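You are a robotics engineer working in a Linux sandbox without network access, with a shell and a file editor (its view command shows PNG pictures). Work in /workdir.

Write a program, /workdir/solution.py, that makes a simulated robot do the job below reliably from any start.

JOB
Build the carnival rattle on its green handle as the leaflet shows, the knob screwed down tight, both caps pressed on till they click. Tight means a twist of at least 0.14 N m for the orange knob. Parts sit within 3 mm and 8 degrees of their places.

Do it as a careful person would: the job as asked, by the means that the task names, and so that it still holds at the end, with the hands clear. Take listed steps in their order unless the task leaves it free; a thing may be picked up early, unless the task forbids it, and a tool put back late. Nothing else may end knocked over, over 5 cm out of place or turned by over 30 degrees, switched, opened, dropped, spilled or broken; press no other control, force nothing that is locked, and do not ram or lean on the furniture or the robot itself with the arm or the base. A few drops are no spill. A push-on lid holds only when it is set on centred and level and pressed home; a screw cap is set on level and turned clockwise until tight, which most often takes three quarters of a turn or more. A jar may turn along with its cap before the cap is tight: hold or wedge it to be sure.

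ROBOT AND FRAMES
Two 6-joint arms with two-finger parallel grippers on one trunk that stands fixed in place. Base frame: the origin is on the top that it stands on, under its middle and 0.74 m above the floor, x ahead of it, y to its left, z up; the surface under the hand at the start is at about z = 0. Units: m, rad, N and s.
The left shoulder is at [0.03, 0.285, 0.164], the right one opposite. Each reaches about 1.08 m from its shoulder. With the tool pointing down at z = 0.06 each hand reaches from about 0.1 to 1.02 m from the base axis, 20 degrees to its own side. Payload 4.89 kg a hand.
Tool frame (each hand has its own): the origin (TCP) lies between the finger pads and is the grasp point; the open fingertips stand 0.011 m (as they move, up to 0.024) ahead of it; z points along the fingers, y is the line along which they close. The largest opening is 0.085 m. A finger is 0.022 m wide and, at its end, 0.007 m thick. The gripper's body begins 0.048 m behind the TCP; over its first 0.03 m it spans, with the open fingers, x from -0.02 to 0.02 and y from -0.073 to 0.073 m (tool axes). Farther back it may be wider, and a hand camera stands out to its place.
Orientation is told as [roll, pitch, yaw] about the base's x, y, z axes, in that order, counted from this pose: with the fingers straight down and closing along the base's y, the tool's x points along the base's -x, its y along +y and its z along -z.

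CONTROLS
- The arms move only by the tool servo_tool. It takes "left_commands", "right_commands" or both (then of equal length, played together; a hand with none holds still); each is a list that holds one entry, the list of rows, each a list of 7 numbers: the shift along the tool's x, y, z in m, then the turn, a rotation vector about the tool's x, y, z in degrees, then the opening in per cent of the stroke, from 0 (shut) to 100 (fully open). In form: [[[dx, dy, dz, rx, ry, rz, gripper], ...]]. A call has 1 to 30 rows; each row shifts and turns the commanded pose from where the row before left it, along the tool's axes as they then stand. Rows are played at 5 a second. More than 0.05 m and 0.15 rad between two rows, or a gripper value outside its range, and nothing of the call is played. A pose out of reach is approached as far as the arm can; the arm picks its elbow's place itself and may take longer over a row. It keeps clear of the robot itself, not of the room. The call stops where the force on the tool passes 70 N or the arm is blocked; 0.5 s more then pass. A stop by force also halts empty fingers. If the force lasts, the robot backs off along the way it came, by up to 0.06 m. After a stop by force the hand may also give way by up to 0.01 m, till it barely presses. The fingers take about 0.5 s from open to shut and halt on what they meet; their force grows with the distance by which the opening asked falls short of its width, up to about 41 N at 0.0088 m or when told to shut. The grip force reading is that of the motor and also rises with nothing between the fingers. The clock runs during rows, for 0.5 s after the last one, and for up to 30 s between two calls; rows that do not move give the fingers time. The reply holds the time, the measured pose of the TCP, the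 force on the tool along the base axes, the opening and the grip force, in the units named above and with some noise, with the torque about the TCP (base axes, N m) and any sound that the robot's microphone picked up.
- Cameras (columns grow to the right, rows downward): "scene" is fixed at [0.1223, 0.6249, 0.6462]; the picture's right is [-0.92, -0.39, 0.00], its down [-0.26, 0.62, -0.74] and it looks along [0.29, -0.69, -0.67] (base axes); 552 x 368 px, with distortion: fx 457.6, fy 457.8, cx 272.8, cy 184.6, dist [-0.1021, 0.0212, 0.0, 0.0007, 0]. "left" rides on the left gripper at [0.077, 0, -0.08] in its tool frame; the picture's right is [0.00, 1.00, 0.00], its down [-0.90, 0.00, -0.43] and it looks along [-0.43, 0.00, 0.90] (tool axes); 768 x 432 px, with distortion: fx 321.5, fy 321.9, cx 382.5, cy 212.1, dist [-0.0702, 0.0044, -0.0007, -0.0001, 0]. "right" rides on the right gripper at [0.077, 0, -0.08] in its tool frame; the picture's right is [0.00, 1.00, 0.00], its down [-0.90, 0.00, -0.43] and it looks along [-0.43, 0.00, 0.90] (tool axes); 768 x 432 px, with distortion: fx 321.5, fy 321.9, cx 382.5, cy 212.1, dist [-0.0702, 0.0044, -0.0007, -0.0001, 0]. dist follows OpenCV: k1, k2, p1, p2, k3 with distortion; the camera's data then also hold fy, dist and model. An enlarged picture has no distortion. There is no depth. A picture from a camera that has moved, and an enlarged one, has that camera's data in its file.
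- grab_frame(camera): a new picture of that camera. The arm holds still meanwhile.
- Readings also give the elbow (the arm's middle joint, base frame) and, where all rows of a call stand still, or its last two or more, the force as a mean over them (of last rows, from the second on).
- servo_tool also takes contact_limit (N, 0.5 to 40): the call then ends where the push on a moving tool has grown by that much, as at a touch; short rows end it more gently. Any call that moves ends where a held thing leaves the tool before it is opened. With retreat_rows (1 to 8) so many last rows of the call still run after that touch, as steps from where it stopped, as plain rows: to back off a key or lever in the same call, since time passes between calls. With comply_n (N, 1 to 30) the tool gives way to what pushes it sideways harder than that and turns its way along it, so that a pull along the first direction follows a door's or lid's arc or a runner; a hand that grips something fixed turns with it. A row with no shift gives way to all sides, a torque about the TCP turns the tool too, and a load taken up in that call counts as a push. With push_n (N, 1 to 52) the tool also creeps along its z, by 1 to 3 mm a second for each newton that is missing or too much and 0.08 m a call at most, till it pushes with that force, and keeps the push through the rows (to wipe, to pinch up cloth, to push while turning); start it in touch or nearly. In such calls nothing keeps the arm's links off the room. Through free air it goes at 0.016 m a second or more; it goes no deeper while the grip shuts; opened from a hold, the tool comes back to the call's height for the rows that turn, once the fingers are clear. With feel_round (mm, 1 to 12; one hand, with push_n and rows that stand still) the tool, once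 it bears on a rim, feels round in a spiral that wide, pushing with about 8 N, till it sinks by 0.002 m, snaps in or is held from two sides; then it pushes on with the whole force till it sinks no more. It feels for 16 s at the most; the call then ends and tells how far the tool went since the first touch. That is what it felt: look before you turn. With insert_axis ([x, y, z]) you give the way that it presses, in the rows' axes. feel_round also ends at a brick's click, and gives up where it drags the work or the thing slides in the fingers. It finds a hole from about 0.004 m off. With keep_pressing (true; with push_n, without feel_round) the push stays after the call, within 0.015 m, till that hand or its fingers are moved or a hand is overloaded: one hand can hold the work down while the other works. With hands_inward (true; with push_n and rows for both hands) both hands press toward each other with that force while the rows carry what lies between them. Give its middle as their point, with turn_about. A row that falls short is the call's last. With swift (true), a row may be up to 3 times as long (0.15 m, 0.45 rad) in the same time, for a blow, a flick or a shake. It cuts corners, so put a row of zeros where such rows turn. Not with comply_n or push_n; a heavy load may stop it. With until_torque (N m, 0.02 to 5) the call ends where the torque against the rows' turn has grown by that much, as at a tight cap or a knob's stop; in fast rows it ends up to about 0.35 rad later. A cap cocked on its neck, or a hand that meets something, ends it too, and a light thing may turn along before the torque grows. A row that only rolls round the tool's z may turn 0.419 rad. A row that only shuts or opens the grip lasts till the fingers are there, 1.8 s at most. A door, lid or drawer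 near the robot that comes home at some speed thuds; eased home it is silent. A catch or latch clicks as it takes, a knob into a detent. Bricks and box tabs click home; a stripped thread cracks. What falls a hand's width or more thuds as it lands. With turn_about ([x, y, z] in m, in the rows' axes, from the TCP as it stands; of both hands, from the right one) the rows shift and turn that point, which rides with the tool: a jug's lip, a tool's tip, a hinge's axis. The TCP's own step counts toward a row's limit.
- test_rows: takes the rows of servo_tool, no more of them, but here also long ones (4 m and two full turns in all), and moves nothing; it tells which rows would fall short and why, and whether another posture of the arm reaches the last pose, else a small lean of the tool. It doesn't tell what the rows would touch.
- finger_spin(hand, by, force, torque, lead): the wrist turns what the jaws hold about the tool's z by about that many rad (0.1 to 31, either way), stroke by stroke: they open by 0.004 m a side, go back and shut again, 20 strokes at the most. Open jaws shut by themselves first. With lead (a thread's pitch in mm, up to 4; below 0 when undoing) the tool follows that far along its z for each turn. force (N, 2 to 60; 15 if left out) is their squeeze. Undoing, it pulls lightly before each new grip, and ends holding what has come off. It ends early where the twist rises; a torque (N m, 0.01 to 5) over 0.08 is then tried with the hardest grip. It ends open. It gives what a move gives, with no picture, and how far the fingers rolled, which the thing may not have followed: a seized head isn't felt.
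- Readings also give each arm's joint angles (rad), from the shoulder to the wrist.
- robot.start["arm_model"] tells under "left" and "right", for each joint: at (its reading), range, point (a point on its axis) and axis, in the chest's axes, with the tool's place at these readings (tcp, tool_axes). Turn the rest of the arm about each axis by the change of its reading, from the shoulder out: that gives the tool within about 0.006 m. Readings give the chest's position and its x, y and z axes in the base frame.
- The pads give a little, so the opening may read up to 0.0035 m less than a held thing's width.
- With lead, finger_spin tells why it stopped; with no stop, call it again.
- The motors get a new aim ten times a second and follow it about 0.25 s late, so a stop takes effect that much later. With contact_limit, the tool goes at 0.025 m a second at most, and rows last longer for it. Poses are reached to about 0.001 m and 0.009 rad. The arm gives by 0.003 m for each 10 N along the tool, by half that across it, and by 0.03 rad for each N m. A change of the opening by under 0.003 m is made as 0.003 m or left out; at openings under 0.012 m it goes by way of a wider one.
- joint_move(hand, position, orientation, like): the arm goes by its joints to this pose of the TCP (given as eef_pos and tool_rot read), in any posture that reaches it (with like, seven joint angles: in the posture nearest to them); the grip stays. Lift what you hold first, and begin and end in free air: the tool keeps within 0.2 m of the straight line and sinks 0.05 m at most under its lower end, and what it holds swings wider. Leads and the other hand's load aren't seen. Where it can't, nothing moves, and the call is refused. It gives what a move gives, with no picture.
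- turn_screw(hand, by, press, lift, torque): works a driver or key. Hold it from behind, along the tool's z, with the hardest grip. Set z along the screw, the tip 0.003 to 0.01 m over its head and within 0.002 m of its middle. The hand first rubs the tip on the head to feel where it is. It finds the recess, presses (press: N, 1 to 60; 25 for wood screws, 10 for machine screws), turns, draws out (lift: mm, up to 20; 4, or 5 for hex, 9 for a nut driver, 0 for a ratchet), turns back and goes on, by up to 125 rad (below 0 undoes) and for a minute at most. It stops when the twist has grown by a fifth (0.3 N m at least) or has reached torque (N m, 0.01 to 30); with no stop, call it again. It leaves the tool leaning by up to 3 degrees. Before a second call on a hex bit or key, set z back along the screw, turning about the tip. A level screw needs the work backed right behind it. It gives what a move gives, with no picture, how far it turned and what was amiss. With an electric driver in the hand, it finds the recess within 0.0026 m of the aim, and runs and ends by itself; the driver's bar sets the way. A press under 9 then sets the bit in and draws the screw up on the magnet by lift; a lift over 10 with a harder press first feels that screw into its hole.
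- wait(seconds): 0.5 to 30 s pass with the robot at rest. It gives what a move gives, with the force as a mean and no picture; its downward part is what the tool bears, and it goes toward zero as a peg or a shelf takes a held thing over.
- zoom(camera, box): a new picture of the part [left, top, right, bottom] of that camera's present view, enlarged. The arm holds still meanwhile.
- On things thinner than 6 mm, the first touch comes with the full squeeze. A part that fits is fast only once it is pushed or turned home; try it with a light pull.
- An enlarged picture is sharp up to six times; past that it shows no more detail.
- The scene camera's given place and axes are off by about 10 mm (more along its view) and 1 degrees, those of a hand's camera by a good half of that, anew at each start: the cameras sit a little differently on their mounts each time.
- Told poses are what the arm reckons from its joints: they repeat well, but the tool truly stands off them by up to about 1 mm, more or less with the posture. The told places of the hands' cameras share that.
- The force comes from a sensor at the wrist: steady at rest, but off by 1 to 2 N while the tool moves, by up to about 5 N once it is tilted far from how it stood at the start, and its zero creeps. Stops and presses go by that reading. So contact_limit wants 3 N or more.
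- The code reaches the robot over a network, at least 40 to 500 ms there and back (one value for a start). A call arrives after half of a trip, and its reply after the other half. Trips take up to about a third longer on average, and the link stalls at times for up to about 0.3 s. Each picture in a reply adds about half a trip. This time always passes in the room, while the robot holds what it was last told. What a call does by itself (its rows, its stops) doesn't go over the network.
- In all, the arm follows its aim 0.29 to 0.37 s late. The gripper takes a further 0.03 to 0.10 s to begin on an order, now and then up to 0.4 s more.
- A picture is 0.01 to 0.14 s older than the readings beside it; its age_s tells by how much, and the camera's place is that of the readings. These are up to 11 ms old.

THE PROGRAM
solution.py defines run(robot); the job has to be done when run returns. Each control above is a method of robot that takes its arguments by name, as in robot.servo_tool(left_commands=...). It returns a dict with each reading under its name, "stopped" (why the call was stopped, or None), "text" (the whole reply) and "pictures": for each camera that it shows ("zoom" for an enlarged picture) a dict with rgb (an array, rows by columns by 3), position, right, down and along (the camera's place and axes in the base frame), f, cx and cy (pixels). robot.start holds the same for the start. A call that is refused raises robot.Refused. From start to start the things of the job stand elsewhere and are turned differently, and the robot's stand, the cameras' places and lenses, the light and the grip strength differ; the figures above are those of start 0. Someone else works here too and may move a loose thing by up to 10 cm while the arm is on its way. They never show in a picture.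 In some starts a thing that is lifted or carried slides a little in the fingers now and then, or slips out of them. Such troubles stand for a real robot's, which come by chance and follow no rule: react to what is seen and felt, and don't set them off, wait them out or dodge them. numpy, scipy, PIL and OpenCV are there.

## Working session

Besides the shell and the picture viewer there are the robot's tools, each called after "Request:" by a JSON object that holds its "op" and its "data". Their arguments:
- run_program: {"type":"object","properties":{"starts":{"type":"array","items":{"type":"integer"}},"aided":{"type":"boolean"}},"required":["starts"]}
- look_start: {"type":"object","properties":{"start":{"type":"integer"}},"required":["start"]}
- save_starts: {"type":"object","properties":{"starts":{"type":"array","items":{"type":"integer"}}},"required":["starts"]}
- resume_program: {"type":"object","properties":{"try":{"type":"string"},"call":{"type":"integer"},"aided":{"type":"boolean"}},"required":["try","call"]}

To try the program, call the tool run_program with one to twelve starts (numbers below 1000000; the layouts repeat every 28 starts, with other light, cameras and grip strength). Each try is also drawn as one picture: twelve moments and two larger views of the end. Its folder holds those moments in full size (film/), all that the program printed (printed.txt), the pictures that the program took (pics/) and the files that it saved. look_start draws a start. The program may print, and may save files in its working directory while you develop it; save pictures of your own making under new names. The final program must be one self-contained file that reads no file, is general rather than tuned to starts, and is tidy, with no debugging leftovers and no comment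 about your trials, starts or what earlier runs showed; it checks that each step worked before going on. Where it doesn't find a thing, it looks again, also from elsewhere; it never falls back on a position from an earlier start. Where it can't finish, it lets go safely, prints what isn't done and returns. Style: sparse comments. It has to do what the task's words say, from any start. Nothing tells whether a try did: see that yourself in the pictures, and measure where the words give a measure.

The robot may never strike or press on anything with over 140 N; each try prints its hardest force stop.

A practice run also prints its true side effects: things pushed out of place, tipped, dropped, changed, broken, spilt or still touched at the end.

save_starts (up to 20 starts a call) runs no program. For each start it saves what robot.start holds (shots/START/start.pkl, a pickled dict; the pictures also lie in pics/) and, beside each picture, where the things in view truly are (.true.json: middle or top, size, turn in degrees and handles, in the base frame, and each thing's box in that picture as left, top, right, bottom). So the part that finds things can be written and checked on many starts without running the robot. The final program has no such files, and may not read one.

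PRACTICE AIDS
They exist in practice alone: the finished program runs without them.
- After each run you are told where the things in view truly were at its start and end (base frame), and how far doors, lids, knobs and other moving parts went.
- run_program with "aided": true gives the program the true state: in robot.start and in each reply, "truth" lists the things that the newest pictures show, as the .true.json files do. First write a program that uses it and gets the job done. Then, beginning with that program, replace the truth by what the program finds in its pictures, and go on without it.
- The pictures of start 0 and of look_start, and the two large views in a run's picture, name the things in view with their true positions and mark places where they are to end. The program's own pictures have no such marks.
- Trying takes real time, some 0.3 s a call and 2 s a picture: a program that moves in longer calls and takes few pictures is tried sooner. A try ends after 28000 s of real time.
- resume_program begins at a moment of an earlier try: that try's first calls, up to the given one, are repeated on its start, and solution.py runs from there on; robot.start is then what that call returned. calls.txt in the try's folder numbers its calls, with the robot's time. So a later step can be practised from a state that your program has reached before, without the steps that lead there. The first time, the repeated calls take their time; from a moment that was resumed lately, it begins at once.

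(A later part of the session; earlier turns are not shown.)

```bash
cd /workdir && cat src/f_job.py
```

```text
# ---------------------------------------------------------------- handling

APPROACH = 0.07
STAND_OFF = 0.026
MOST_LEAN = 58 * DEG
TILTS = np.array([0, 6, -6, 10, -10, 14, -14, 21, -21, 32, -32, 45, -45, 55, -55]) * DEG
SLIDES = np.array([0, 2.5, -2.5, 5, -5, 8, -8]) * MM


@dataclass
class Plan:
    """A grasp (the tool's pose in the part's frame), how the part is to stand at the end, and where."""
    cost: float
    grasp: np.ndarray
    width: float
    bite: float = 1.0
    opening: float = 0.0
    stance: np.ndarray = None
    goal: np.ndarray = None


class Hands(Bench):
    """Plans grasps that touch nothing else, picks parts up and puts them aside."""

    def way_out(self, T):
        out = backed(T, APPROACH)
        return [T, backed(T, 0.02), backed(T, 0.045), out, shifted(out, UP * 0.035), shifted(out, UP * 0.07)]

    def way_room(self, T, opening, things):
        """The room of the hand at T and on its way out from there."""
        gap = 8 * MM
        for coarse, S in product((True, False), self.way_out(T)):
            if gap > 0:
                gap = min(gap, self.room(apply(S, hand_points(round(opening / MM), coarse)), things))
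        return gap

    def clearing(self, T, width, things, most):
        """How far over T the hand has room to let go, and that room; None if it is more than most."""
        for lift in np.arange(0.3 * MM, most, MM):
            gap = self.way_room(shifted(T, UP * lift), width + 8 * MM, things)
            if gap > MM:
                return lift, gap
        return None

    def awkward(self, T):
        """A cost for wrist turns far from the middle of the range, for leaning, and for a wrist near the arm's base."""
        turn = abs(self.arm.heading(T) + self.arm.side * np.pi / 4)
        cramped = max(0, 0.242 - np.linalg.norm(backed(T, 0.195)[:2, 3] - self.arm.base[:2]))
        return 0.1 * turn ** 2 + (turn > 140 * DEG) + max(0, angle(T[:3, 2], -UP) - 0.3) + 200 * cramped

    def stance(self, part, grasp, tumble):
        """The part upright or, to right it by a tumble, nearly upright or on its side; with a cost."""
        S = FLIP if part.flips and grasp[2, 2] > 0 else pose()
        lean = swing((S @ grasp)[:3, 2], -UP)
        size = np.linalg.norm(lean)
        if size < (38 if tumble else 23) * DEG:
            return S, 0.0
        for tilt, cost in ((min(size - 38 * DEG, 24 * DEG), 0), (90 * DEG, 2)):
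            if tumble and not part.long and abs(size - tilt) < MOST_LEAN:
                S = pose(R=rotv(lean * tilt / size)) @ S
                return shifted(S, UP * (part.shape.lo[2] - part.bottom(S))), cost + tilt
        return None, np.inf

    def grasps(self, part, stance):
        """All ways to lay the pads on the part's faces with the fingertips clear of what it lies on."""
        bottom = part.bottom(part.T)
        for grip, tilt in product(part.grips, TILTS):
            F = part.T @ grip.frame
            turn = tilt + np.round(np.arctan2(-F[2, 0], -F[2, 2]) / (np.pi / 2)) * np.pi / 2
            T = F @ pose(R=rotv(Y * turn))
            S, base = stance(inv(part.T) @ T)
            if S is None or abs(F[2, 1]) > 0.6 or T[2, 2] > -np.cos(MOST_LEAN):
                continue
            base += grip.cost + 2 * abs(tilt) + self.awkward(T)
            face, full = grip.face @ rotv(Y * turn), max(grip.depth, 5 * MM * abs(np.sin(turn)))
            for slide in SLIDES:
                ends = apply(T, corners((slide, 0, full), (0.011, grip.width / 2 + 0.008, 0)))
                backs = [max(0, (floor + 1.6 * MM - ends[:, 2]).max() / -T[2, 2]) for floor in (self.floor(ends), bottom)]
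                for back in backs[:1 + (backs[1] > backs[0] + MM)]:
                    bite = full - back - face[np.abs(face[:, 0] - slide) < 9.5 * MM, 2].min(initial=1)
                    if bite > min(3.5 * MM, 0.4 * np.ptp(grip.face[:, 2])):
                        grasp = inv(part.T) @ T @ pose((slide, 0, full - back - tip(grip.width)))
                        cost = base + 50 * abs(slide) + max(0, 1 - bite / (6.5 * MM)) * 2
                        yield Plan(cost, grasp, grip.width, bite, stance=S)

    def picks(self, part, things, stance, most=24):
        """The best ways to take hold of the part where it lies."""
        points, plans = part.shape.points[::4], []
        for plan in sorted(self.grasps(part, stance), key=lambda p: p.cost):
            if len(plans) >= most and plan.cost > min(p.cost for p in plans):
                break
            T, load = part.T @ plan.grasp, apply(inv(plan.grasp), points)
            gap, spare = max((self.way_room(T, plan.width + 2 * spare, things) + spare, spare) for spare in (5 * MM, 2.5 * MM))
            gap -= spare
            if (gap > 0.8 * MM and hand_shape(round(plan.width / MM) + 3).distance(load).min() > 0
                    and all(gap_to(things, apply(S, load)) > -1.4 * MM for S in self.way_out(T)[1:])):
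                seen = self.sight(backed(T, STAND_OFF), apply(T, load[::2]), things)
                plan.cost += (13 * MM - gap - spare) / (8 * MM) + (gap < 2 * MM) + 1 - seen
                plan.opening = plan.width + 2 * spare
                plans.append(plan)
        return sorted(plans, key=lambda p: p.cost)[:most]

    def plan(self, part, places, tumble=False, drop=8 * MM):
        """The best way to bring the part to one of the places (upright poses), or None."""
        def stance(grasp):
            return self.stance(part, grasp, tumble)

        things, held = self.things(part), self.arm.part is part
        first = self.arm if held else self.nearer(part.T[:3, 3])
        for arm in [first] if held else [first, self.other(first)]:
            self.use(arm)
            picks = ([Plan(0, inv(arm.held), arm.width, stance=stance(inv(arm.held))[0])] if held
                     else self.picks(part, things, stance))
            pairs = [replace(p, cost=p.cost + self.awkward(place @ p.stance @ p.grasp), goal=place @ p.stance)
                     for p in picks for place in places if p.stance is not None]
            plans = []
            for plan in sorted(pairs, key=lambda p: p.cost):
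                clear = len(plans) < 30 and self.clearing(plan.goal @ plan.grasp, plan.width, things, drop)
                if clear:
                    plans.append(replace(plan, cost=plan.cost + 150 * clear[0] + 1 - clear[1] / (8 * MM)))
            for plan in sorted(plans, key=lambda p: p.cost):
                put, way = plan.goal @ plan.grasp, [arm.aim]
                if not held:
                    out = backed(part.T @ plan.grasp, APPROACH)
                    way = arm.route(arm.aim, out) + [part.T @ plan.grasp, out]
                if arm.reaches(way + arm.route(way[-1], shifted(put, UP * APPROACH)) + [put]):
                    return plan
        return None

    def grasp(self, part, plan):
        """Closes the fingers on the part, after a last look at it."""
        arm = self.arm
        arm.grip = 100 * plan.opening / STROKE
        arm.travel(backed(part.T @ plan.grasp, APPROACH), gently=True)
        arm.exit = arm.aim[:3, 3]
        arm.move(backed(part.T @ plan.grasp, STAND_OFF), step=5 * MM, contact_limit=6)
        if self.sight(arm.T, apply(part.T, part.shape.points), self.hand() + self.things(part)) > 0.3:
            known = part.T
            if not self.glance(part, [known], 5 * MM):
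                part.T = known
                raise Trouble(f'the {part.name} is no longer where it was')
        T = part.T @ plan.grasp
        arm.settle(backed(T, STAND_OFF), np.zeros((1, 3)), 0.6 * MM)
        if not arm.attempt(T, step=3 * MM, contact_limit=6) and (arm.T - T)[2, 3] > 1.5 * MM:
            raise Trouble(f'the fingers met something beside the {part.name}')
        if plan.bite < 3 * MM:
            arm.lower(T[2, 3] - 4 * MM, 4, MM)
            arm.move(shifted(arm.T, UP * (tip(plan.width) - tip(plan.opening) + 0.6 * MM)))
        arm.open(0)
        if not max(plan.width - 4 * MM, 1.2 * MM) < arm.width < plan.width + 2.5 * MM:
            arm.open(plan.opening)
            raise Trouble(f'the fingers did not get the {part.name}')

    def bring(self, part, places, **options):
        """Picks the part up, unless it is held, so that it can go to one of the places; returns the plan or None."""
        plan = self.plan(part, places, **options)
        if plan and self.arm.part is None:
            arm = self.arm
            self.grasp(part, plan)
            arm.part, arm.held, part.T = part, inv(arm.T) @ part.T, None
            arm.withdraw()
        return plan

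    def measure_hold(self):
        """Sees how the part sits in the fingers."""
        arm, part = self.arm, self.arm.part
        shape = part.shape
        view = arm.view(apply(arm.T @ arm.held, corners((shape.lo + shape.hi) / 2, (shape.hi - shape.lo) / 2 + 7 * MM)))
        view.screens = self.hand()[:1]
        sigma = [0.7 * MM, MM, 4 * MM, DEG, 4 * DEG, 1e-4 if part.turns > 12 else 2 * DEG]
        slides = [(0, 0, MM)] + list(product((0, 5, 10), (0, 4, -4, 9, -9, 15, -15, 22, -22, 30, -30), [8 * MM]))
        best, best_score = None, 0.5
        for sunk, pitch, radius in slides:
            for _, T in search(view, shape, [arm.T @ nudged(arm.held, np.r_[UP * sunk * MM, Y * pitch * DEG])], radius):
                x, share = align([view], shape, lambda x, k: arm.T @ nudged(arm.held, x), sigma, (14, 10, 6, 4, 3, 3),
                                 offset(inv(arm.T) @ T, arm.held))
                score = share - min(0.25, 0.01 * np.abs(x[[0, 2, 4]]) @ (4 / MM, 1 / MM, 1 / DEG))
                if score > best_score:
                    best, best_score = nudged(arm.held, x), score
            if best_score > 0.85:
                break
        if best is None:
            raise Trouble(f'the {part.name} is not seen in the fingers')
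        arm.held = best

    def release(self):
        arm = self.arm
        arm.part.T, arm.part = arm.T @ arm.held, None
        arm.exit = backed(arm.aim, APPROACH)[:3, 3]
        arm.withdraw()

    def to_come(self, parts):
        return [(p.shape, self.rig @ p.seat) for p in parts]

    def free_places(self, part):
        """Upright poses of the part on the board with room all round."""
        if part.long:
            return [self.rig @ part.home @ turned(UP, a) for a in (0, 180)]
        grid = np.array([(x, y, BOARD_TOP) for x in np.arange(-0.2, 0.31, 0.01) for y in np.arange(-0.02, 0.131, 0.01)])
        P = apply(self.rig, grid)
        gap = np.minimum(0.045, -self.beyond(P) - part.radius)
        for shape, T in self.things(part) + self.to_come(self.parts):
            for z, wide in ((0.01, 0), (0.006, 0), (0.044, 0.02), (0.09, 0.035)):
                d = shape.distance(apply(inv(T), P + UP * z))
                gap = np.minimum(gap, d - part.radius - wide * (apply(T, shape.corners)[:, 2].max() > 0.05))
        worth = gap - 0.03 * np.linalg.norm(P - (self.arm.T if part.T is None else part.T)[:3, 3], axis=1)
        best = np.argmax(worth)
        second = np.argmax(worth - (np.linalg.norm(P - P[best], axis=1) < 0.08))
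        return [pose(P[k] - UP * part.shape.lo[2], yaw=a * DEG) for k in (best, second) for a in range(0, 360, 30)
                if k == best or gap[k] > min(0.03, 0.8 * gap[best])]

    def set_aside(self, part):
        """Moves a part to a free place, upright or a step nearer to upright; tells whether there was a way."""
        plan = self.bring(part, self.free_places(part), tumble=True)
        if plan is None:
            return False
        arm = self.arm
        arm.travel(arm.raised(plan.goal @ plan.grasp))
        with suppress(Trouble):
            self.measure_hold()
        T = plan.goal @ inv(arm.held)
        lift, _ = self.clearing(T, arm.width, self.things(), 0.015) or (0, 0)
        arm.travel(shifted(T, UP * (lift + 0.008)), gently=True)
        arm.lower(T[2, 3] + lift, 5)
        self.release()
        part.fell = None
        if part.tilt(part.T) > 5 * DEG or part.T[2, 3] > plan.goal[2, 3] + 2.5 * MM:
            part.fell, part.T = part.T, None
        return True


# ---------------------------------------------------------------- building

TWIST = 0.25


class Job(Hands):
    def guides(self, part):
        """What the part goes onto, each with the x (rig frame) at which the two meet."""
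        if part is self.tongue:
            return [(self.block, 0.114), (self.spindle, 0)]
        if part is self.block or part in self.caps:
            return [(self.blue, 0.12)]
        return [(self.spindle, 0)] + {self.blue: [(self.post, 0.118)], self.checked: [(self.blue, 0.12)]}.get(part, [])

    def seat(self, part):
        guides, xs = zip(*self.guides(part))
        frames = [g.T @ inv(g.seat) for g in guides]
        marks = [apply(F, (x, 0, g.seat[2, 3] + g.shape.hi[2] - 8 * MM)) for F, x, g in zip(frames, xs, guides)]
        along = (marks[1] - marks[0]) / (xs[1] - xs[0]) if len(marks) > 1 else frames[0][:3, 0]
        return pose((*marks[0][:2], self.rig[2, 3]), yaw=np.arctan2(along[1], along[0])) @ shifted(part.seat, -X * xs[0])

    def in_place(self, part):
        if part.T is None:
            return False
        seat = self.seat(part)
        if part.turns >= 12:
            seat = pose(seat[:3, 3], yaw=yaw_of(part.T))
        high = 6 * MM if part is self.knob else 3.2 * MM
        for A in part.alike:
            miss = apply(part.T @ A, part.shape.corners * 0.8) - apply(seat, part.shape.corners * 0.8)
            if np.abs(miss[:, :2]).max() < 2.8 * MM and -3 * MM < miss[:, 2].min() and miss[:, 2].max() < high:
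                part.T = part.T @ A
                return True
        return False

    def sight_guide(self, part, guide):
        """With the tool turned as it will be, looks past the held part at what that goes onto."""
        arm = self.arm
        shape = PIN_TIPS if guide is self.blue and self.block.placed else guide.shape
        points = apply(guide.T, shape.points)
        points = points[points[:, 2] > points[:, 2].max() - 0.012][::3]
        T = arm.raised(self.seat(part) @ inv(arm.held))
        options = [shifted(T, T[:3, :3] @ (x, y, 0) * [1, 1, 0])
                   for x in (0, 0.03, -0.03, -0.06) for y in (0, 0.02, -0.02, 0.035, -0.035)]
        around = np.vstack([points + d * 2 * MM for d in (X, -X, Y, -Y)])
        arm.travel(max(options, key=lambda G: self.sight(G, around, self.hand(G)) - 2 * np.linalg.norm((G - T)[:3, 3])
                       + 0.05 * self.chance.random()))
        low = points * [1, 1, 0] + UP * 0.1
        view = self.picture(np.vstack([corners(P, 0.02) for P in np.vstack([points, low])[::5]]), guide)
        sigma = [MM, MM, 0.4 * MM, 0.2 * DEG, 0.2 * DEG, 0.2 * DEG if shape is PIN_TIPS else DEG]
        starts = [guide.T] + [T for _, T in search(view, shape, [guide.T], 3 * MM)]
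        T, share = max((refine([view], shape, T, sigma) for T in starts), key=lambda f: f[1])
        if share < 0.35:
            raise Trouble(f'the place for the {part.name} is not seen as it should be')
        guide.T = T

    def threaded(self, part):
        """How far over its seat the part may be let go without leaving its guide."""
        return min(8 * MM, part.entry - part.bottom(part.seat) - 2.2 * MM)

    def fetch(self, part):
        """Gets the part into the fingers in a way in which it can be fitted."""
        for _ in range(4):
            self.locate(part)
            seat = self.seat(part)
            plan = self.bring(part, [seat @ turned(UP, 360 * k / part.turns) for k in range(part.turns)],
                              drop=self.threaded(part))
            if plan:
                self.arm.held = self.arm.held @ inv(plan.goal) @ seat
                return
            if not self.set_aside(part) and not self.make_room(part):
                break
        raise Trouble(f'there is no way to take the {part.name}')

    def make_room(self, part):
        """Sets a close neighbour aside."""
        near = [p for p in self.parts if p is not part and p.T is not None and not (p.placed or p.long or self.arm.part)
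                and part.shape.distance(apply(inv(part.T), p.T[:3, 3])) < 0.05]
        return any(self.set_aside(p) for p in near)

    def set_on(self, part):
        """Lines the held part up with its guides, lowers it home and lets go."""
        arm = self.arm
        for guide, _ in self.guides(part):
            self.sight_guide(part, guide)
        self.measure_hold()
        feeling = self.chance.normal(0, 0.25 * MM * min(part.misses, 4), 3) * [1, 1, 0]
        T = shifted(self.seat(part), feeling) @ inv(arm.held)
        clear = self.clearing(T, arm.width, self.things(), self.threaded(part))
        if not clear:
            raise Trouble(f'the {part.name} has slid too far in the fingers')
        over = shifted(T, UP * (part.entry + 5 * MM - part.bottom(part.seat)))
        arm.move(shifted(over, UP * 0.015), over)
        ends = np.outer([-0.7, 0.7], X * part.shape.hi[0])
        arm.settle(over, apply(arm.held, ends), 0.25 * MM if part is self.tongue else 0.4 * MM)
        arm.exit, arm.sounds = arm.aim[:3, 3], ''
        arm.lower(T[2, 3] + clear[0], 8)
        if arm.T[2, 3] > T[2, 3] + clear[0] + part.proud and 'snap' not in arm.sounds:
            part.misses += 1
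            raise Trouble(f'the {part.name} did not go on')
        self.release()
        part.clicked = 'snap' in arm.sounds

    def confirm(self, part):
        for _ in range(2):
            seat = self.seat(part)
            guesses = [seat @ turned(UP, a) for a in ((0, 10, 20) if part is self.knob else (0,))]
            if self.study(part, [guesses], [], 5 * MM) and self.in_place(part):
                return
        part.fell = seat
        raise Trouble(f'the {part.name} is not seen in its place')

    def tighten(self, knob):
        plans = [Plan(0, grip.frame @ pose(UP * (grip.depth - tip(grip.width))), grip.width, opening=grip.width + 0.01)
                 for grip in knob.grips]
        knob.T = pose(knob.T[:3, 3], yaw=yaw_of(knob.T))
        self.grasp(knob, min(plans, key=lambda p: self.awkward(knob.T @ p.grasp)))
        arm = self.arm
        arm.press(6, keep=True)
        for _ in range(3):
            stopped = arm.spin(31, TWIST)
            if stopped:
                break
        arm.withdraw()
        if 'torque' not in (stopped or ''):
            raise Trouble('the knob did not come tight')

    def press_home(self, cap):
        arm = self.arm
        T = pose(cap.T[:3, 3] + UP * (cap.shape.hi[2] + tip(0)), tool_rotation(-arm.side * np.pi / 2))
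        arm.grip, arm.sounds = 0.0, ''
        arm.travel(shifted(T, UP * 0.008))
        arm.lower(T[2, 3] - 2 * MM, 5, MM)
        for force in (20, 35, 50):
            arm.press(force)
            cap.clicked |= 'snap' in arm.sounds
            if cap.clicked:
                break
        arm.withdraw()
        if not cap.clicked:
            raise Trouble(f'the {cap.name} did not click')

    def fit(self, part):
        self.locate(part)
        if not part.placed and not self.in_place(part):
            self.fetch(part)
            self.set_on(part)
            self.confirm(part)
        part.placed = True
        if part is self.knob:
            self.tighten(part)
        elif part in self.caps:
            self.press_home(part)
        part.done = True

    def locate(self, part):
        if self.arm.part not in (None, part):
            self.set_aside(self.arm.part)
        if self.arm.part is None and part.T is None:
            self.scan()
        if self.arm.part is not part and (part.T is None or self.arm.part):
            raise Trouble(f'the {part.name} was not found')

    def clear_site(self, part):
        """Sets a part aside if the growing rattle would shut it in."""
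        self.locate(part)
        earlier = self.parts[:self.parts.index(part)]
        things = self.things(part, *earlier) + self.to_come(earlier)
        picks = [] if self.arm.part else self.picks(part, things, lambda G: self.stance(part, G, False), 1)
        if not picks or picks[0].cost > 1.6:
            self.set_aside(part)

    def persist(self, step, *on, times=8):
        for _ in range(times):
            try:
                self.arm.withdraw()
                return step(*on)
            except (Trouble, self.robot.Refused) as why:
                print('Trying again:', why)
                for part in self.parts:
                    if not part.placed and self.arm.part is None:
                        part.T = None
        raise Trouble('too many tries')

    def build(self):
        self.use(self.right)
        self.find_rig()
        self.calibrate()
        self.use(self.left)
        self.calibrate()
        self.assemble()

    def assemble(self):
        for part in self.parts:
            if not part.long and not self.blue.placed:
                with suppress(Trouble):
                    self.persist(self.clear_site, part, times=3)
        for part in self.parts:
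            if not part.done:
                self.persist(self.fit, part)

    def finish(self):
        arm = self.arm
        if arm.part and not self.set_aside(arm.part):
            arm.lower(0, 5)
            self.release()
        arm.travel(arm.rest)


def run(robot):
    job = Job(robot)
    try:
        job.build()
    except (Trouble, robot.Refused) as why:
        print(f'Giving up ({why}). Not fitted:', ', '.join(p.name for p in job.parts if not p.done))
    with suppress(Trouble):
        job.persist(job.finish, times=3)
```

```bash
cd /workdir && python3 dev/build.py && cat dev/build.py dev/debug.py
```

```text
1614 lines
import sys,glob,pickle,base64,argparse
a=argparse.ArgumentParser();a.add_argument('--final',action='store_true');a.add_argument('--resume',nargs=2);a.add_argument('--exp');a=a.parse_args()
s=''.join(open(f).read() for f in sorted(glob.glob('/workdir/src/*.py')))
if not a.final:
    s+=open('/workdir/dev/debug.py').read()
    if a.resume:
        S=pickle.load(open(f'/workdir/runs/{a.resume[0]}/debug.pkl','rb'))['snaps'][int(a.resume[1])];S['n']=int(a.resume[1])
        s+=f'import base64\nRESUME = pickle.loads(base64.b64decode({base64.b64encode(pickle.dumps(S))!r}))\n'
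    if a.exp: s+=open(a.exp).read()
open('/workdir/solution.py','w').write(s);compile(s,'solution.py','exec');print(len(s.split('\n')),'lines')


# ---- development only
import pickle, os, time, traceback
np.set_printoptions(suppress=True, linewidth=200, precision=2)
_LOG = open('log.txt', 'w')
_STATE = dict(n=0, t=0.0, pic=0, job=None)
def _log(*a):
    print(f'[{_STATE["n"]} {_STATE["t"]:.0f}s]', *a, file=_LOG); _LOG.flush()
_print = print
def print(*a, **k):
    if k: return _print(*a, **k)
    _log('PRINT', *a); _print(f'[{_STATE["n"]}]', *a)
class _Spy:
    def __init__(s, robot): s._r = robot; s.start = robot.start; s.Refused = robot.Refused
    def __getattr__(s, name):
        f = getattr(s._r, name)
        def call(**k):
            _STATE['n'] += 1
            r = f(**k)
            _STATE['t'] = r.get('time_s', _STATE['t'])
            if name == 'test_rows':
                if 'every row' not in r['text']: _log('test_rows', r['text'][:160].replace('\n', ' '))
            elif name not in ('zoom', 'grab_frame'):
                h = k.get('hand') or ('left' if 'left_commands' in k else 'right' if 'right_commands' in k else _STATE['job'].arm.name)
                extra = [l for l in r['text'].split('\n') if not l.startswith(('left', 'right', 'time_s', 'chest'))]
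                opts = {a: b for a, b in k.items() if 'commands' not in a}
                _log(' ', name[:5], h[0], len(k.get(h + '_commands', [[]])[0]), opts or '', 'p', np.array(r[h + '_eef_pos']) * 1e3, 'r', np.degrees(r[h + '_tool_rot']).round(1),
                     'F', np.array(r[h + '_wrist_force']), 'M', np.array(r[h + '_wrist_torque']), 'w', r[h + '_grip_width'], r['stopped'] or '', ' | '.join(extra)[:400])
            return r
        return call
_views = []
_align = align
def align(views, shape, place, sigma, reaches=(10, 6, 4, 3), x=None):
    x, share = _align(views, shape, place, sigma, reaches, x)
    for v in views:
        v.fits = getattr(v, 'fits', {})
        if share >= v.fits.get(id(shape), (0, 0, -1))[2]: v.fits[id(shape)] = (shape, place(x, 0), share)
    return x, share
def _flush():
    while _views:
        n, tag, v = _views.pop(0)
        im = np.clip(v.rgb * 1.25, 0, 255).astype(np.uint8); txt = f'{n} {tag}'
        for shape, T, share in getattr(v, 'fits', {}).values():
            txt += f' {share:.2f}'
            i, uv, _, rim = seen_edges(v, shape, T)
            for (a, b), r in zip(uv, rim): cv2.circle(im, (int(a * 16), int(b * 16)), 14, (0, 255, 0) if r else (0, 255, 255), -1, cv2.LINE_AA, 4)
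            J = _STATE['job']
            _log('   fit', n, tag, round(share, 2), len(i), (apply(inv(J.rig), T[:3, 3]) * 1e3, np.degrees(logr(inv(J.rig) @ T))) if J.rig is not None else '')
        cv2.putText(im, txt, (5, 18), 0, 0.6, (255, 255, 0), 2)
        cv2.imwrite(f'v{n:04d}.jpg', im[..., ::-1], [1, 85])
        _VIEWS[n] = dict(tag=tag, T=v.T, f=v.f, c=v.c, tool=v.tool, w=v.w, state=v.state)
_VIEWS = {}
def _snapshot(J):
    return dict(rig=J.rig, spindle=J.spindle.T, post=J.post.T, arm=J.arm and J.arm.name,
                parts=[{k: v for k, v in p.__dict__.items() if k in ('T', 'fell', 'placed', 'clicked', 'done')} for p in J.parts],
                arms=[dict(aim=a.aim, exit=a.exit, grip=a.grip, mount=a.mount, held=a.held, part=a.part and J.parts.index(a.part),
                           lens=dict({k: v for k, v in a.lens.items() if k != 'rgb'}, shape=a.lens['rgb'].shape)) for a in (J.left, J.right)])
_view = Arm.view
def _spy_view(self, points=None):
    if not (_STACK and _STACK[-1].startswith('study')): _flush()
    v = _view(self, points)
    v.tool, v.w, v.state = self.T, self.width, _snapshot(_STATE['job'])
    _views.append((_STATE['n'], '/'.join(_STACK[-2:]), v))
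    return v
Arm.view = _spy_view
_STACK, _SNAPS = [], {}
def _trace(cls, name):
    f = getattr(cls, name)
    def g(self, *a, **k):
        _flush()
        tag = name + ''.join(':' + x.name for x in a if hasattr(x, 'name'))
        _STACK.append(tag); _log('>' * len(_STACK), tag); _SNAPS[_STATE['n']] = _snapshot(self)
        try:
            r = f(self, *a, **k)
            _flush()
            if name == 'plan' and r:
                ends = [(round(self.arm.heading(T @ r.grasp) / DEG), round(angle((T @ r.grasp)[:3, 2], -UP) / DEG)) for T in (a[0].T, r.goal) if T is not None]
                _log('plan', self.arm.name, 'cost', round(r.cost, 2), 'heading/lean', ends, 'tilt', round(a[0].tilt(r.goal) / DEG), 'bite', round(r.bite / MM, 1), 'open', round((r.opening - r.width) / MM))
            if name in ('study', 'glance'): _log(name, a[0].name, (apply(inv(self.rig), a[0].T[:3, 3]) * 1e3, np.degrees(logr(inv(self.rig) @ a[0].T)).round(1), round(a[0].tilt(a[0].T) / DEG)) if r else None)
            if name == 'measure_hold': _log('held', self.arm.held[:3, 3] * 1e3, 'axis', np.degrees(self.arm.held[:2, 2]))
            if name == 'calibrate': _log('mount', self.arm.mount[:3, 3] * 1e3, 'rig', self.rig[:3, 3] * 1e3, yaw_of(self.rig) / DEG)
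            return r
        except Trouble as e:
            if not hasattr(e, 'seen'): e.seen = 1; _log('TROUBLE', e)
            raise
        finally: _STACK.pop()
    setattr(cls, name, g)
for _n in ('find_rig calibrate scan glance study plan grasp measure_hold release set_aside sight_guide set_on confirm fit clear_site '
           'tighten press_home hand_over finish').split():
    if hasattr(Job, _n): _trace(Job, _n)
_init = Job.__init__
def _spy_init(self, robot):
    _STATE['job'] = self
    S = globals().get('RESUME')
    if S:
        robot.start = dict(robot.start, pictures={n: dict(a['lens'], rgb=np.zeros(a['lens']['shape'])) for n, a in zip(('left', 'right'), S['arms'])}, arm_model={n: dict(point=[[0.06, y, 0]]) for n, y in (('left', 0.42), ('right', -0.42))})
    _init(self, robot)
    if S:
        _STATE['n'] = S['n']; self.build = self.assemble
        self.rig, self.spindle.T, self.post.T, self.arm = S['rig'], S['spindle'], S['post'], S['arm'] and getattr(self, S['arm'])
        for p, d in zip(self.parts, S['parts']): p.__dict__.update(d)
        for a, d in zip((self.left, self.right), S['arms']):
            a.__dict__.update({k: v for k, v in d.items() if k != 'lens'}); a.part = None if d['part'] is None else self.parts[d['part']]
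Job.__init__ = _spy_init
_run = run
def run(robot):
    t = time.process_time()
    try:
        globals().get('experiment', _run)(_Spy(robot))
    except Exception:
        print(traceback.format_exc()[-900:])
    _flush(); _SNAPS[_STATE['n']] = _snapshot(_STATE['job'])
    pickle.dump(dict(views=_VIEWS, snaps=_SNAPS), open('debug.pkl', 'wb'))
    print('end', round(_STATE['t']), 's, cpu', round(time.process_time() - t))
```

Request:
{"op": "run_program", "data": {"starts": [6,3,15,16,17,18,19,20,21,22]}}

```text
start 6: the program ran to its end; ended at 724 s after 290 calls; force stops 0; side effects: none; picture: runs/022_start6/film.png
truly, at the start (base frame, m): blue side plate middle [0.318, 0.122, 0.04], turned -90.0 degrees; yellow cog middle [0.199, 0.081, 0.023], turned -122.0 degrees; thin wooden tongue middle [0.318, -0.07, 0.026], turned -90.0 degrees; red checked side plate middle [0.318, -0.258, 0.022], turned -90.0 degrees; white washer middle [0.248, -0.205, 0.021], turned -90.0 degrees; orange knob middle [0.154, -0.272, 0.02], turned 106.0 degrees; pink cap middle [0.249, 0.087, 0.017], turned 155.0 degrees; pink cap middle [0.286, -0.1, 0.017], turned -166.0 degrees; rattle leaflet middle [0.509, -0.159, 0.133], turned -83.0 degrees; teal painting t-shirt middle [0.47, -0.564, 0.036], its own corners (two of the hem, then the upper outer ends) [[0.549, -0.56, 0.005], [0.477, -0.568, 0.005], [0.421, -0.466, 0.005], [0.525, -0.641, 0.005]], the middle of its top edge [0.386, -0.541, 0.009], 20% lying open; shirt basket middle [0.473, -0.555, 0.045], turned 90.0 degrees
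truly, at the end (base frame, m): blue side plate middle [0.189, -0.073, 0.117], turned -90.0 degrees; yellow cog middle [0.188, -0.015, 0.114], turned -92.0 degrees; purple slotted block middle [0.189, -0.133, 0.114], turned -90.0 degrees; thin wooden tongue middle [0.188, -0.087, 0.113], turned -90.0 degrees; red checked side plate middle [0.189, -0.073, 0.129], turned -90.0 degrees; white washer middle [0.188, -0.015, 0.134], turned -45.0 degrees; orange knob middle [0.188, -0.015, 0.147], turned 77.0 degrees; pink cap middle [0.199, -0.135, 0.139], turned -175.0 degrees; pink cap middle [0.178, -0.135, 0.139], turned 67.0 degrees; teal painting t-shirt middle [0.47, -0.564, 0.036], its own corners (two of the hem, then the upper outer ends) [[0.549, -0.56, 0.005], [0.477, -0.568, 0.005], [0.421, -0.466, 0.005], [0.525, -0.641, 0.005]], the middle of its top edge [0.386, -0.541, 0.009], 20% lying open; shirt basket middle [0.473, -0.555, 0.045], turned 90.0 degrees; folded teal t-shirt middle [0.213, -0.605, 0.031], turned -89.0 degrees; folded teal t-shirt middle [0.223, -0.601, 0.01], turned -91.0 degrees
[290] end 724 s, cpu 34

start 3: the program ran to its end; ended at 761 s after 341 calls; force stops 0; side effects: none; picture: runs/022_start3/film.png
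truly, at the start (base frame, m): blue side plate middle [0.418, 0.122, 0.04], turned -90.0 degrees; yellow cog middle [0.29, 0.094, 0.023], turned -89.0 degrees; purple slotted block middle [0.348, 0.183, 0.023], turned 108.0 degrees; thin wooden tongue middle [0.418, -0.07, 0.026], turned -90.0 degrees; red checked side plate middle [0.418, -0.258, 0.022], turned -90.0 degrees; white washer middle [0.348, -0.205, 0.021], turned -90.0 degrees; orange knob middle [0.279, -0.104, 0.02], turned -10.0 degrees; pink cap middle [0.259, 0.045, 0.017], turned -109.0 degrees; pink cap middle [0.379, -0.027, 0.017], turned -173.0 degrees; teal painting t-shirt middle [0.57, -0.564, 0.036], its own corners (two of the hem, then the upper outer ends) [[0.649, -0.56, 0.005], [0.577, -0.568, 0.005], [0.521, -0.466, 0.005], [0.625, -0.641, 0.005]], the middle of its top edge [0.486, -0.541, 0.009], 20% lying open; shirt basket middle [0.573, -0.555, 0.045], turned 90.0 degrees; rattle leaflet middle [0.603, -0.056, 0.133], turned -86.0 degrees; rattle handle middle [0.288, -0.015, 0.082], turned -90.0 degrees
truly, at the end (base frame, m): blue side plate middle [0.289, -0.074, 0.117], turned -90.0 degrees; yellow cog middle [0.288, -0.016, 0.114], turned -90.0 degrees; purple slotted block middle [0.289, -0.134, 0.114], turned -90.0 degrees; thin wooden tongue middle [0.289, -0.088, 0.113], turned -90.0 degrees; red checked side plate middle [0.288, -0.074, 0.13], turned -89.0 degrees; white washer middle [0.288, -0.016, 0.135], turned -65.0 degrees; orange knob middle [0.288, -0.016, 0.147], turned -60.0 degrees; pink cap middle [0.299, -0.136, 0.139], turned -79.0 degrees; pink cap middle [0.278, -0.136, 0.139], turned -46.0 degrees; folded teal t-shirt middle [0.313, -0.605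, 0.031], turned -89.0 degrees; folded teal t-shirt middle [0.323, -0.601, 0.01], turned -91.0 degrees; teal painting t-shirt middle [0.57, -0.564, 0.036], its own corners (two of the hem, then the upper outer ends) [[0.649, -0.56, 0.005], [0.577, -0.568, 0.005], [0.521, -0.466, 0.005], [0.625, -0.641, 0.005]], the middle of its top edge [0.486, -0.541, 0.009], 20% lying open; shirt basket middle [0.573, -0.555, 0.045], turned 90.0 degrees; red tape gun middle [0.187, -0.836, 0.029], turned 10.0 degrees
[46] Trying again: the fingers did not get the knob
[341] end 761 s, cpu 47

start 15: the program ran to its end; ended at 672 s after 324 calls; force stops 0; side effects: none; picture: runs/022_start15/film.png
truly, at the start (base frame, m): blue side plate middle [0.368, 0.122, 0.04], turned -90.0 degrees; yellow cog middle [0.235, 0.129, 0.023], turned -118.0 degrees; purple slotted block middle [0.302, 0.223, 0.023], turned -132.0 degrees; thin wooden tongue middle [0.368, -0.07, 0.026], turned -90.0 degrees; red checked side plate middle [0.368, -0.258, 0.022], turned -90.0 degrees; white washer middle [0.298, -0.205, 0.021], turned -90.0 degrees; orange knob middle [0.293, -0.07, 0.02], turned -20.0 degrees; pink cap middle [0.217, -0.254, 0.017], turned -123.0 degrees; pink cap middle [0.334, -0.128, 0.017], turned 88.0 degrees; rattle leaflet middle [0.56, -0.025, 0.133], turned -85.0 degrees; rattle handle middle [0.238, -0.015, 0.082], turned -90.0 degrees; rattle work board middle [0.293, -0.07, 0.05], turned -90.0 degrees
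truly, at the end (base frame, m): blue side plate middle [0.238, -0.072, 0.117], turned -90.0 degrees; yellow cog middle [0.237, -0.015, 0.114], turned -89.0 degrees; purple slotted block middle [0.238, -0.132, 0.114], turned -90.0 degrees; thin wooden tongue middle [0.239, -0.085, 0.113], turned -90.0 degrees; red checked side plate middle [0.238, -0.072, 0.129], turned -90.0 degrees; white washer middle [0.237, -0.014, 0.134], turned -45.0 degrees; orange knob middle [0.238, -0.014, 0.147], turned 31.0 degrees; pink cap middle [0.249, -0.134, 0.139], turned -160.0 degrees; pink cap middle [0.228, -0.134, 0.139], turned 43.0 degrees; teal painting t-shirt middle [0.52, -0.564, 0.036], its own corners (two of the hem, then the upper outer ends) [[0.599, -0.56, 0.005], [0.527, -0.568, 0.005], [0.471, -0.466, 0.005], [0.575, -0.641, 0.005]], the middle of its top edge [0.436, -0.541, 0.009], 20% lying open; shirt basket middle [0.523, -0.555, 0.045], turned 90.0 degrees; folded teal t-shirt middle [0.263, -0.605, 0.031], turned -89.0 degrees; folded teal t-shirt middle [0.273, -0.601, 0.01], turned -91.0 degrees
[127] Trying again: the tongue slipped out of the fingers
[256] Trying again: the first cap is no longer where it was
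[324] end 672 s, cpu 43

start 16: the program ran to its end; ended at 824 s after 346 calls; force stops 0; side effects: none; picture: runs/022_start16/film.png
truly, at the start (base frame, m): blue side plate middle [0.418, 0.172, 0.04], turned -90.0 degrees; yellow cog middle [0.295, 0.108, 0.023], turned -170.0 degrees; purple slotted block middle [0.349, 0.227, 0.023], turned 34.0 degrees; thin wooden tongue middle [0.418, -0.02, 0.026], turned -90.0 degrees; red checked side plate middle [0.418, -0.208, 0.022], turned -90.0 degrees; white washer middle [0.348, -0.155, 0.021], turned -90.0 degrees; orange knob middle [0.327, -0.028, 0.02], turned -71.0 degrees; pink cap middle [0.335, 0.027, 0.017], turned -144.0 degrees; pink cap middle [0.323, -0.123, 0.017], turned 96.0 degrees; rattle leaflet middle [0.624, 0.011, 0.133], turned -93.0 degrees; rattle handle middle [0.288, 0.035, 0.082], turned -90.0 degrees; rattle work board middle [0.343, -0.02, 0.05], turned -90.0 degrees
truly, at the end (base frame, m): blue side plate middle [0.289, -0.023, 0.117], turned -90.0 degrees; yellow cog middle [0.288, 0.035, 0.114], turned -180.0 degrees; purple slotted block middle [0.289, -0.083, 0.114], turned -90.0 degrees; thin wooden tongue middle [0.289, -0.035, 0.113], turned -90.0 degrees; red checked side plate middle [0.288, -0.023, 0.129], turned -90.0 degrees; white washer middle [0.289, 0.035, 0.134], turned -45.0 degrees; orange knob middle [0.288, 0.035, 0.147], turned 150.0 degrees; pink cap middle [0.3, -0.085, 0.139], turned -16.0 degrees; pink cap middle [0.279, -0.085, 0.139], turned 6.0 degrees; folded teal t-shirt middle [0.313, -0.555, 0.031], turned -89.0 degrees; folded teal t-shirt middle [0.323, -0.551, 0.01], turned -91.0 degrees; teal painting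 t-shirt middle [0.57, -0.514, 0.036], its own corners (two of the hem, then the upper outer ends) [[0.649, -0.51, 0.005], [0.577, -0.518, 0.005], [0.521, -0.416, 0.005], [0.625, -0.591, 0.005]], the middle of its top edge [0.486, -0.491, 0.009], 20% lying open; red tape gun middle [0.187, -0.786, 0.029], turned 10.0 degrees; shirt basket middle [0.573, -0.505, 0.045], turned 90.0 degrees
[346] end 824 s, cpu 47

start 17: the program ran to its end; ended at 726 s after 338 calls; force stops 0; side effects: none; picture: runs/022_start17/film.png
truly, at the start (base frame, m): blue side plate middle [0.418, 0.172, 0.04], turned -90.0 degrees; yellow cog middle [0.288, -0.151, 0.023], turned -138.0 degrees; purple slotted block middle [0.341, 0.27, 0.023], turned 26.0 degrees; thin wooden tongue middle [0.418, -0.02, 0.026], turned -90.0 degrees; red checked side plate middle [0.418, -0.208, 0.022], turned -90.0 degrees; white washer middle [0.348, -0.155, 0.021], turned -90.0 degrees; orange knob middle [0.268, -0.229, 0.02], turned -79.0 degrees; pink cap middle [0.369, -0.055, 0.017], turned 61.0 degrees; rattle leaflet middle [0.616, -0.085, 0.133], turned -88.0 degrees; rattle handle middle [0.288, 0.035, 0.082], turned -90.0 degrees; rattle work board middle [0.343, -0.02, 0.05], turned -90.0 degrees
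truly, at the end (base frame, m): blue side plate middle [0.289, -0.022, 0.117], turned -90.0 degrees; yellow cog middle [0.288, 0.035, 0.114], turned 178.0 degrees; purple slotted block middle [0.289, -0.082, 0.114], turned -89.0 degrees; thin wooden tongue middle [0.289, -0.034, 0.113], turned -90.0 degrees; red checked side plate middle [0.289, -0.023, 0.129], turned -90.0 degrees; white washer middle [0.288, 0.035, 0.134], turned -138.0 degrees; orange knob middle [0.288, 0.035, 0.147], turned -90.0 degrees; pink cap middle [0.278, -0.084, 0.139], turned 173.0 degrees; pink cap middle [0.299, -0.084, 0.139], turned -50.0 degrees; folded teal t-shirt middle [0.313, -0.555, 0.031], turned -89.0 degrees; folded teal t-shirt middle [0.323, -0.551, 0.01], turned -91.0 degrees; teal painting t-shirt middle [0.57, -0.514, 0.036], its own corners (two of the hem, then the upper outer ends) [[0.649, -0.51, 0.005], [0.577, -0.518, 0.005], [0.521, -0.416, 0.005], [0.625, -0.591, 0.005]], the middle of its top edge [0.486, -0.491, 0.009], 20% lying open; red tape gun middle [0.187, -0.786, 0.029], turned 10.0 degrees; shirt basket middle [0.573, -0.505, 0.045], turned 90.0 degrees
[45] Trying again: the second cap is no longer where it was
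[147] Trying again: the tongue slipped out of the fingers
[338] end 726 s, cpu 53

start 18: the program ran to its end; ended at 726 s after 332 calls; force stops 0; side effects: none; picture: runs/022_start18/film.png
truly, at the start (base frame, m): blue side plate middle [0.368, 0.122, 0.04], turned -90.0 degrees; yellow cog middle [0.223, 0.064, 0.023], turned -62.0 degrees; purple slotted block middle [0.31, 0.223, 0.023], turned -157.0 degrees; thin wooden tongue middle [0.368, -0.07, 0.026], turned -90.0 degrees; red checked side plate middle [0.368, -0.258, 0.022], turned -90.0 degrees; white washer middle [0.298, -0.205, 0.021], turned -90.0 degrees; orange knob middle [0.235, -0.215, 0.02], turned 135.0 degrees; pink cap middle [0.308, 0.048, 0.017], turned -90.0 degrees; pink cap middle [0.239, -0.091, 0.017], turned 94.0 degrees; rattle leaflet middle [0.578, -0.084, 0.133], turned -89.0 degrees; rattle handle middle [0.238, -0.015, 0.082], turned -90.0 degrees; teal painting t-shirt middle [0.52, -0.564, 0.036], its own corners (two of the hem, then the upper outer ends) [[0.599, -0.56, 0.005], [0.527, -0.568, 0.005], [0.471, -0.466, 0.005], [0.575, -0.641, 0.005]], the middle of its top edge [0.436, -0.541, 0.009], 20% lying open; shirt basket middle [0.523, -0.555, 0.045], turned 90.0 degrees
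truly, at the end (base frame, m): blue side plate middle [0.238, -0.073, 0.117], turned -90.0 degrees; yellow cog middle [0.238, -0.015, 0.114], turned -89.0 degrees; purple slotted block middle [0.239, -0.133, 0.114], turned -90.0 degrees; thin wooden tongue middle [0.239, -0.086, 0.113], turned -90.0 degrees; red checked side plate middle [0.238, -0.073, 0.129], turned -89.0 degrees; white washer middle [0.238, -0.015, 0.134], turned -44.0 degrees; orange knob middle [0.238, -0.015, 0.147], turned 85.0 degrees; pink cap middle [0.228, -0.135, 0.139], turned -76.0 degrees; pink cap middle [0.249, -0.135, 0.139], turned 47.0 degrees; teal painting t-shirt middle [0.52, -0.564, 0.036], its own corners (two of the hem, then the upper outer ends) [[0.599, -0.56, 0.005], [0.527, -0.568, 0.005], [0.471, -0.466, 0.005], [0.575, -0.641, 0.005]], the middle of its top edge [0.436, -0.541, 0.009], 20% lying open; shirt basket middle [0.523, -0.555, 0.045], turned 90.0 degrees; folded teal t-shirt middle [0.263, -0.605, 0.031], turned -89.0 degrees; folded teal t-shirt middle [0.273, -0.601, 0.01], turned -91.0 degrees
[332] end 725 s, cpu 46

start 19: the program ran to its end; ended at 740 s after 321 calls; force stops 0; side effects: none; picture: runs/022_start19/film.png
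truly, at the start (base frame, m): blue side plate middle [0.368, 0.122, 0.04], turned -90.0 degrees; yellow cog middle [0.317, -0.013, 0.023], turned -28.0 degrees; purple slotted block middle [0.253, 0.147, 0.023], turned 27.0 degrees; thin wooden tongue middle [0.368, -0.07, 0.026], turned -90.0 degrees; red checked side plate middle [0.368, -0.258, 0.022], turned -90.0 degrees; white washer middle [0.298, -0.205, 0.021], turned -90.0 degrees; orange knob middle [0.32, -0.1, 0.02], turned 168.0 degrees; pink cap middle [0.218, 0.086, 0.017], turned -130.0 degrees; rattle leaflet middle [0.57, 0.02, 0.133], turned -89.0 degrees; rattle handle middle [0.238, -0.015, 0.082], turned -90.0 degrees; teal painting t-shirt middle [0.52, -0.564, 0.036], its own corners (two of the hem, then the upper outer ends) [[0.599, -0.56, 0.005], [0.527, -0.568, 0.005], [0.471, -0.466, 0.005], [0.575, -0.641, 0.005]], the middle of its top edge [0.436, -0.541, 0.009], 20% lying open; shirt basket middle [0.523, -0.555, 0.045], turned 90.0 degrees
truly, at the end (base frame, m): blue side plate middle [0.239, -0.073, 0.117], turned -90.0 degrees; yellow cog middle [0.238, -0.015, 0.114], turned -89.0 degrees; purple slotted block middle [0.239, -0.133, 0.114], turned -90.0 degrees; thin wooden tongue middle [0.239, -0.086, 0.113], turned -90.0 degrees; red checked side plate middle [0.238, -0.073, 0.129], turned -90.0 degrees; white washer middle [0.238, -0.015, 0.134], turned -44.0 degrees; orange knob middle [0.238, -0.015, 0.147], turned 60.0 degrees; pink cap middle [0.249, -0.135, 0.139], turned -115.0 degrees; pink cap middle [0.228, -0.135, 0.139], turned 143.0 degrees; teal painting t-shirt middle [0.52, -0.564, 0.036], its own corners (two of the hem, then the upper outer ends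) [[0.599, -0.56, 0.005], [0.527, -0.568, 0.005], [0.471, -0.466, 0.005], [0.575, -0.641, 0.005]], the middle of its top edge [0.436, -0.541, 0.009], 20% lying open; shirt basket middle [0.523, -0.555, 0.045], turned 90.0 degrees; folded teal t-shirt middle [0.263, -0.605, 0.031], turned -89.0 degrees; folded teal t-shirt middle [0.273, -0.601, 0.01], turned -91.0 degrees
[321] end 739 s, cpu 42

start 20: the program ran to its end; ended at 662 s after 311 calls; force stops 0; side effects: none; picture: runs/022_start20/film.png
truly, at the start (base frame, m): blue side plate middle [0.318, 0.122, 0.04], turned -90.0 degrees; yellow cog middle [0.251, 0.013, 0.023], turned 26.0 degrees; purple slotted block middle [0.178, 0.185, 0.023], turned -157.0 degrees; thin wooden tongue middle [0.318, -0.07, 0.026], turned -90.0 degrees; red checked side plate middle [0.318, -0.258, 0.022], turned -90.0 degrees; white washer middle [0.248, -0.205, 0.021], turned -90.0 degrees; orange knob middle [0.261, -0.081, 0.02], turned -137.0 degrees; rattle leaflet middle [0.514, -0.001, 0.133], turned -87.0 degrees; teal painting t-shirt middle [0.47, -0.564, 0.036], its own corners (two of the hem, then the upper outer ends) [[0.549, -0.56, 0.005], [0.477, -0.568, 0.005], [0.421, -0.466, 0.005], [0.525, -0.641, 0.005]], the middle of its top edge [0.386, -0.541, 0.009], 20% lying open; shirt basket middle [0.473, -0.555, 0.045], turned 90.0 degrees
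truly, at the end (base frame, m): blue side plate middle [0.189, -0.072, 0.117], turned -90.0 degrees; yellow cog middle [0.188, -0.015, 0.114], turned 91.0 degrees; purple slotted block middle [0.189, -0.132, 0.114], turned -90.0 degrees; thin wooden tongue middle [0.189, -0.086, 0.113], turned -90.0 degrees; red checked side plate middle [0.188, -0.072, 0.129], turned -90.0 degrees; white washer middle [0.188, -0.015, 0.134], turned -47.0 degrees; orange knob middle [0.188, -0.014, 0.147], turned 120.0 degrees; pink cap middle [0.2, -0.134, 0.139], turned -43.0 degrees; pink cap middle [0.179, -0.134, 0.139], turned -161.0 degrees; teal painting t-shirt middle [0.47, -0.564, 0.036], its own corners (two of the hem, then the upper outer ends) [[0.549, -0.56, 0.005], [0.477, -0.568, 0.005], [0.421, -0.466, 0.005], [0.525, -0.641, 0.005]], the middle of its top edge [0.386, -0.541, 0.009], 20% lying open; shirt basket middle [0.473, -0.555, 0.045], turned 90.0 degrees; folded teal t-shirt middle [0.213, -0.605, 0.031], turned -89.0 degrees; folded teal t-shirt middle [0.223, -0.601, 0.01], turned -91.0 degrees
[311] end 662 s, cpu 44

start 21: the program ran to its end; ended at 876 s after 355 calls; force stops 0; side effects: none; picture: runs/022_start21/film.png
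truly, at the start (base frame, m): blue side plate middle [0.418, 0.172, 0.04], turned -90.0 degrees; yellow cog middle [0.357, 0.006, 0.023], turned -115.0 degrees; purple slotted block middle [0.353, 0.227, 0.023], turned -104.0 degrees; thin wooden tongue middle [0.418, -0.02, 0.026], turned -90.0 degrees; red checked side plate middle [0.418, -0.208, 0.022], turned -90.0 degrees; white washer middle [0.348, -0.155, 0.021], turned -90.0 degrees; orange knob middle [0.35, -0.091, 0.02], turned 96.0 degrees; pink cap middle [0.341, -0.049, 0.017], turned -48.0 degrees; pink cap middle [0.266, -0.023, 0.017], turned 162.0 degrees; rattle leaflet middle [0.627, -0.071, 0.133], turned -89.0 degrees; rattle work board middle [0.343, -0.02, 0.05], turned -90.0 degrees; teal painting t-shirt middle [0.57, -0.514, 0.036], its own corners (two of the hem, then the upper outer ends) [[0.649, -0.51, 0.005], [0.577, -0.518, 0.005], [0.521, -0.416, 0.005], [0.625, -0.591, 0.005]], the middle of its top edge [0.486, -0.491, 0.009], 20% lying open; shirt basket middle [0.573, -0.505, 0.045], turned 90.0 degrees; rattle handle middle [0.288, 0.035, 0.082], turned -90.0 degrees
truly, at the end (base frame, m): blue side plate middle [0.288, -0.023, 0.117], turned -90.0 degrees; yellow cog middle [0.288, 0.035, 0.114], turned 179.0 degrees; purple slotted block middle [0.289, -0.083, 0.114], turned -90.0 degrees; thin wooden tongue middle [0.289, -0.035, 0.113], turned -89.0 degrees; red checked side plate middle [0.288, -0.023, 0.129], turned -89.0 degrees; white washer middle [0.288, 0.035, 0.134], turned -135.0 degrees; orange knob middle [0.288, 0.035, 0.147], turned 0.0 degrees; pink cap middle [0.299, -0.085, 0.139], turned -76.0 degrees; pink cap middle [0.278, -0.085, 0.139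], turned 175.0 degrees; folded teal t-shirt middle [0.313, -0.555, 0.031], turned -89.0 degrees; folded teal t-shirt middle [0.323, -0.551, 0.01], turned -91.0 degrees; teal painting t-shirt middle [0.57, -0.514, 0.036], its own corners (two of the hem, then the upper outer ends) [[0.649, -0.51, 0.005], [0.577, -0.518, 0.005], [0.521, -0.416, 0.005], [0.625, -0.591, 0.005]], the middle of its top edge [0.486, -0.491, 0.009], 20% lying open; red tape gun middle [0.187, -0.786, 0.029], turned 10.0 degrees; shirt basket middle [0.573, -0.505, 0.045], turned 90.0 degrees
[146] Trying again: the block is no longer where it was
[355] end 876 s, cpu 49

start 22: the program ran to its end; ended at 874 s after 343 calls; force stops 0; side effects: none; picture: runs/022_start22/film.png
truly, at the start (base frame, m): blue side plate middle [0.368, 0.122, 0.04], turned -90.0 degrees; yellow cog middle [0.276, -0.258, 0.023], turned 124.0 degrees; purple slotted block middle [0.233, 0.23, 0.023], turned -64.0 degrees; thin wooden tongue middle [0.368, -0.07, 0.026], turned -90.0 degrees; red checked side plate middle [0.368, -0.258, 0.022], turned -90.0 degrees; white washer middle [0.298, -0.205, 0.021], turned -90.0 degrees; orange knob middle [0.299, -0.145, 0.02], turned -40.0 degrees; pink cap middle [0.338, -0.101, 0.017], turned -19.0 degrees; rattle leaflet middle [0.551, -0.08, 0.133], turned -94.0 degrees; rattle work board middle [0.293, -0.07, 0.05], turned -90.0 degrees; rattle handle middle [0.238, -0.015, 0.082], turned -90.0 degrees; shirt basket middle [0.523, -0.555, 0.045], turned 90.0 degrees; teal painting t-shirt middle [0.52, -0.564, 0.036], its own corners (two of the hem, then the upper outer ends) [[0.599, -0.56, 0.005], [0.527, -0.568, 0.005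], [0.471, -0.466, 0.005], [0.575, -0.641, 0.005]], the middle of its top edge [0.436, -0.541, 0.009], 20% lying open
truly, at the end (base frame, m): blue side plate middle [0.238, -0.074, 0.117], turned -90.0 degrees; yellow cog middle [0.238, -0.016, 0.114], turned 180.0 degrees; purple slotted block middle [0.238, -0.134, 0.114], turned -90.0 degrees; thin wooden tongue middle [0.238, -0.087, 0.113], turned -90.0 degrees; red checked side plate middle [0.238, -0.074, 0.129], turned -90.0 degrees; white washer middle [0.238, -0.016, 0.134], turned -45.0 degrees; orange knob middle [0.238, -0.016, 0.147], turned -121.0 degrees; pink cap middle [0.248, -0.136, 0.139], turned -138.0 degrees; pink cap middle [0.227, -0.136, 0.139], turned -162.0 degrees; teal painting t-shirt middle [0.52, -0.564, 0.036], its own corners (two of the hem, then the upper outer ends) [[0.599, -0.56, 0.005], [0.527, -0.568, 0.005], [0.471, -0.466, 0.005], [0.575, -0.641, 0.005]], the middle of its top edge [0.436, -0.541, 0.009], 20% lying open; shirt basket middle [0.523, -0.555, 0.045], turned 90.0 degrees; folded teal t-shirt middle [0.263, -0.605, 0.031], turned -89.0 degrees; folded teal t-shirt middle [0.273, -0.601, 0.01], turned -91.0 degrees
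[249] Trying again: the knob did not go on
[343] end 874 s, cpu 50
```

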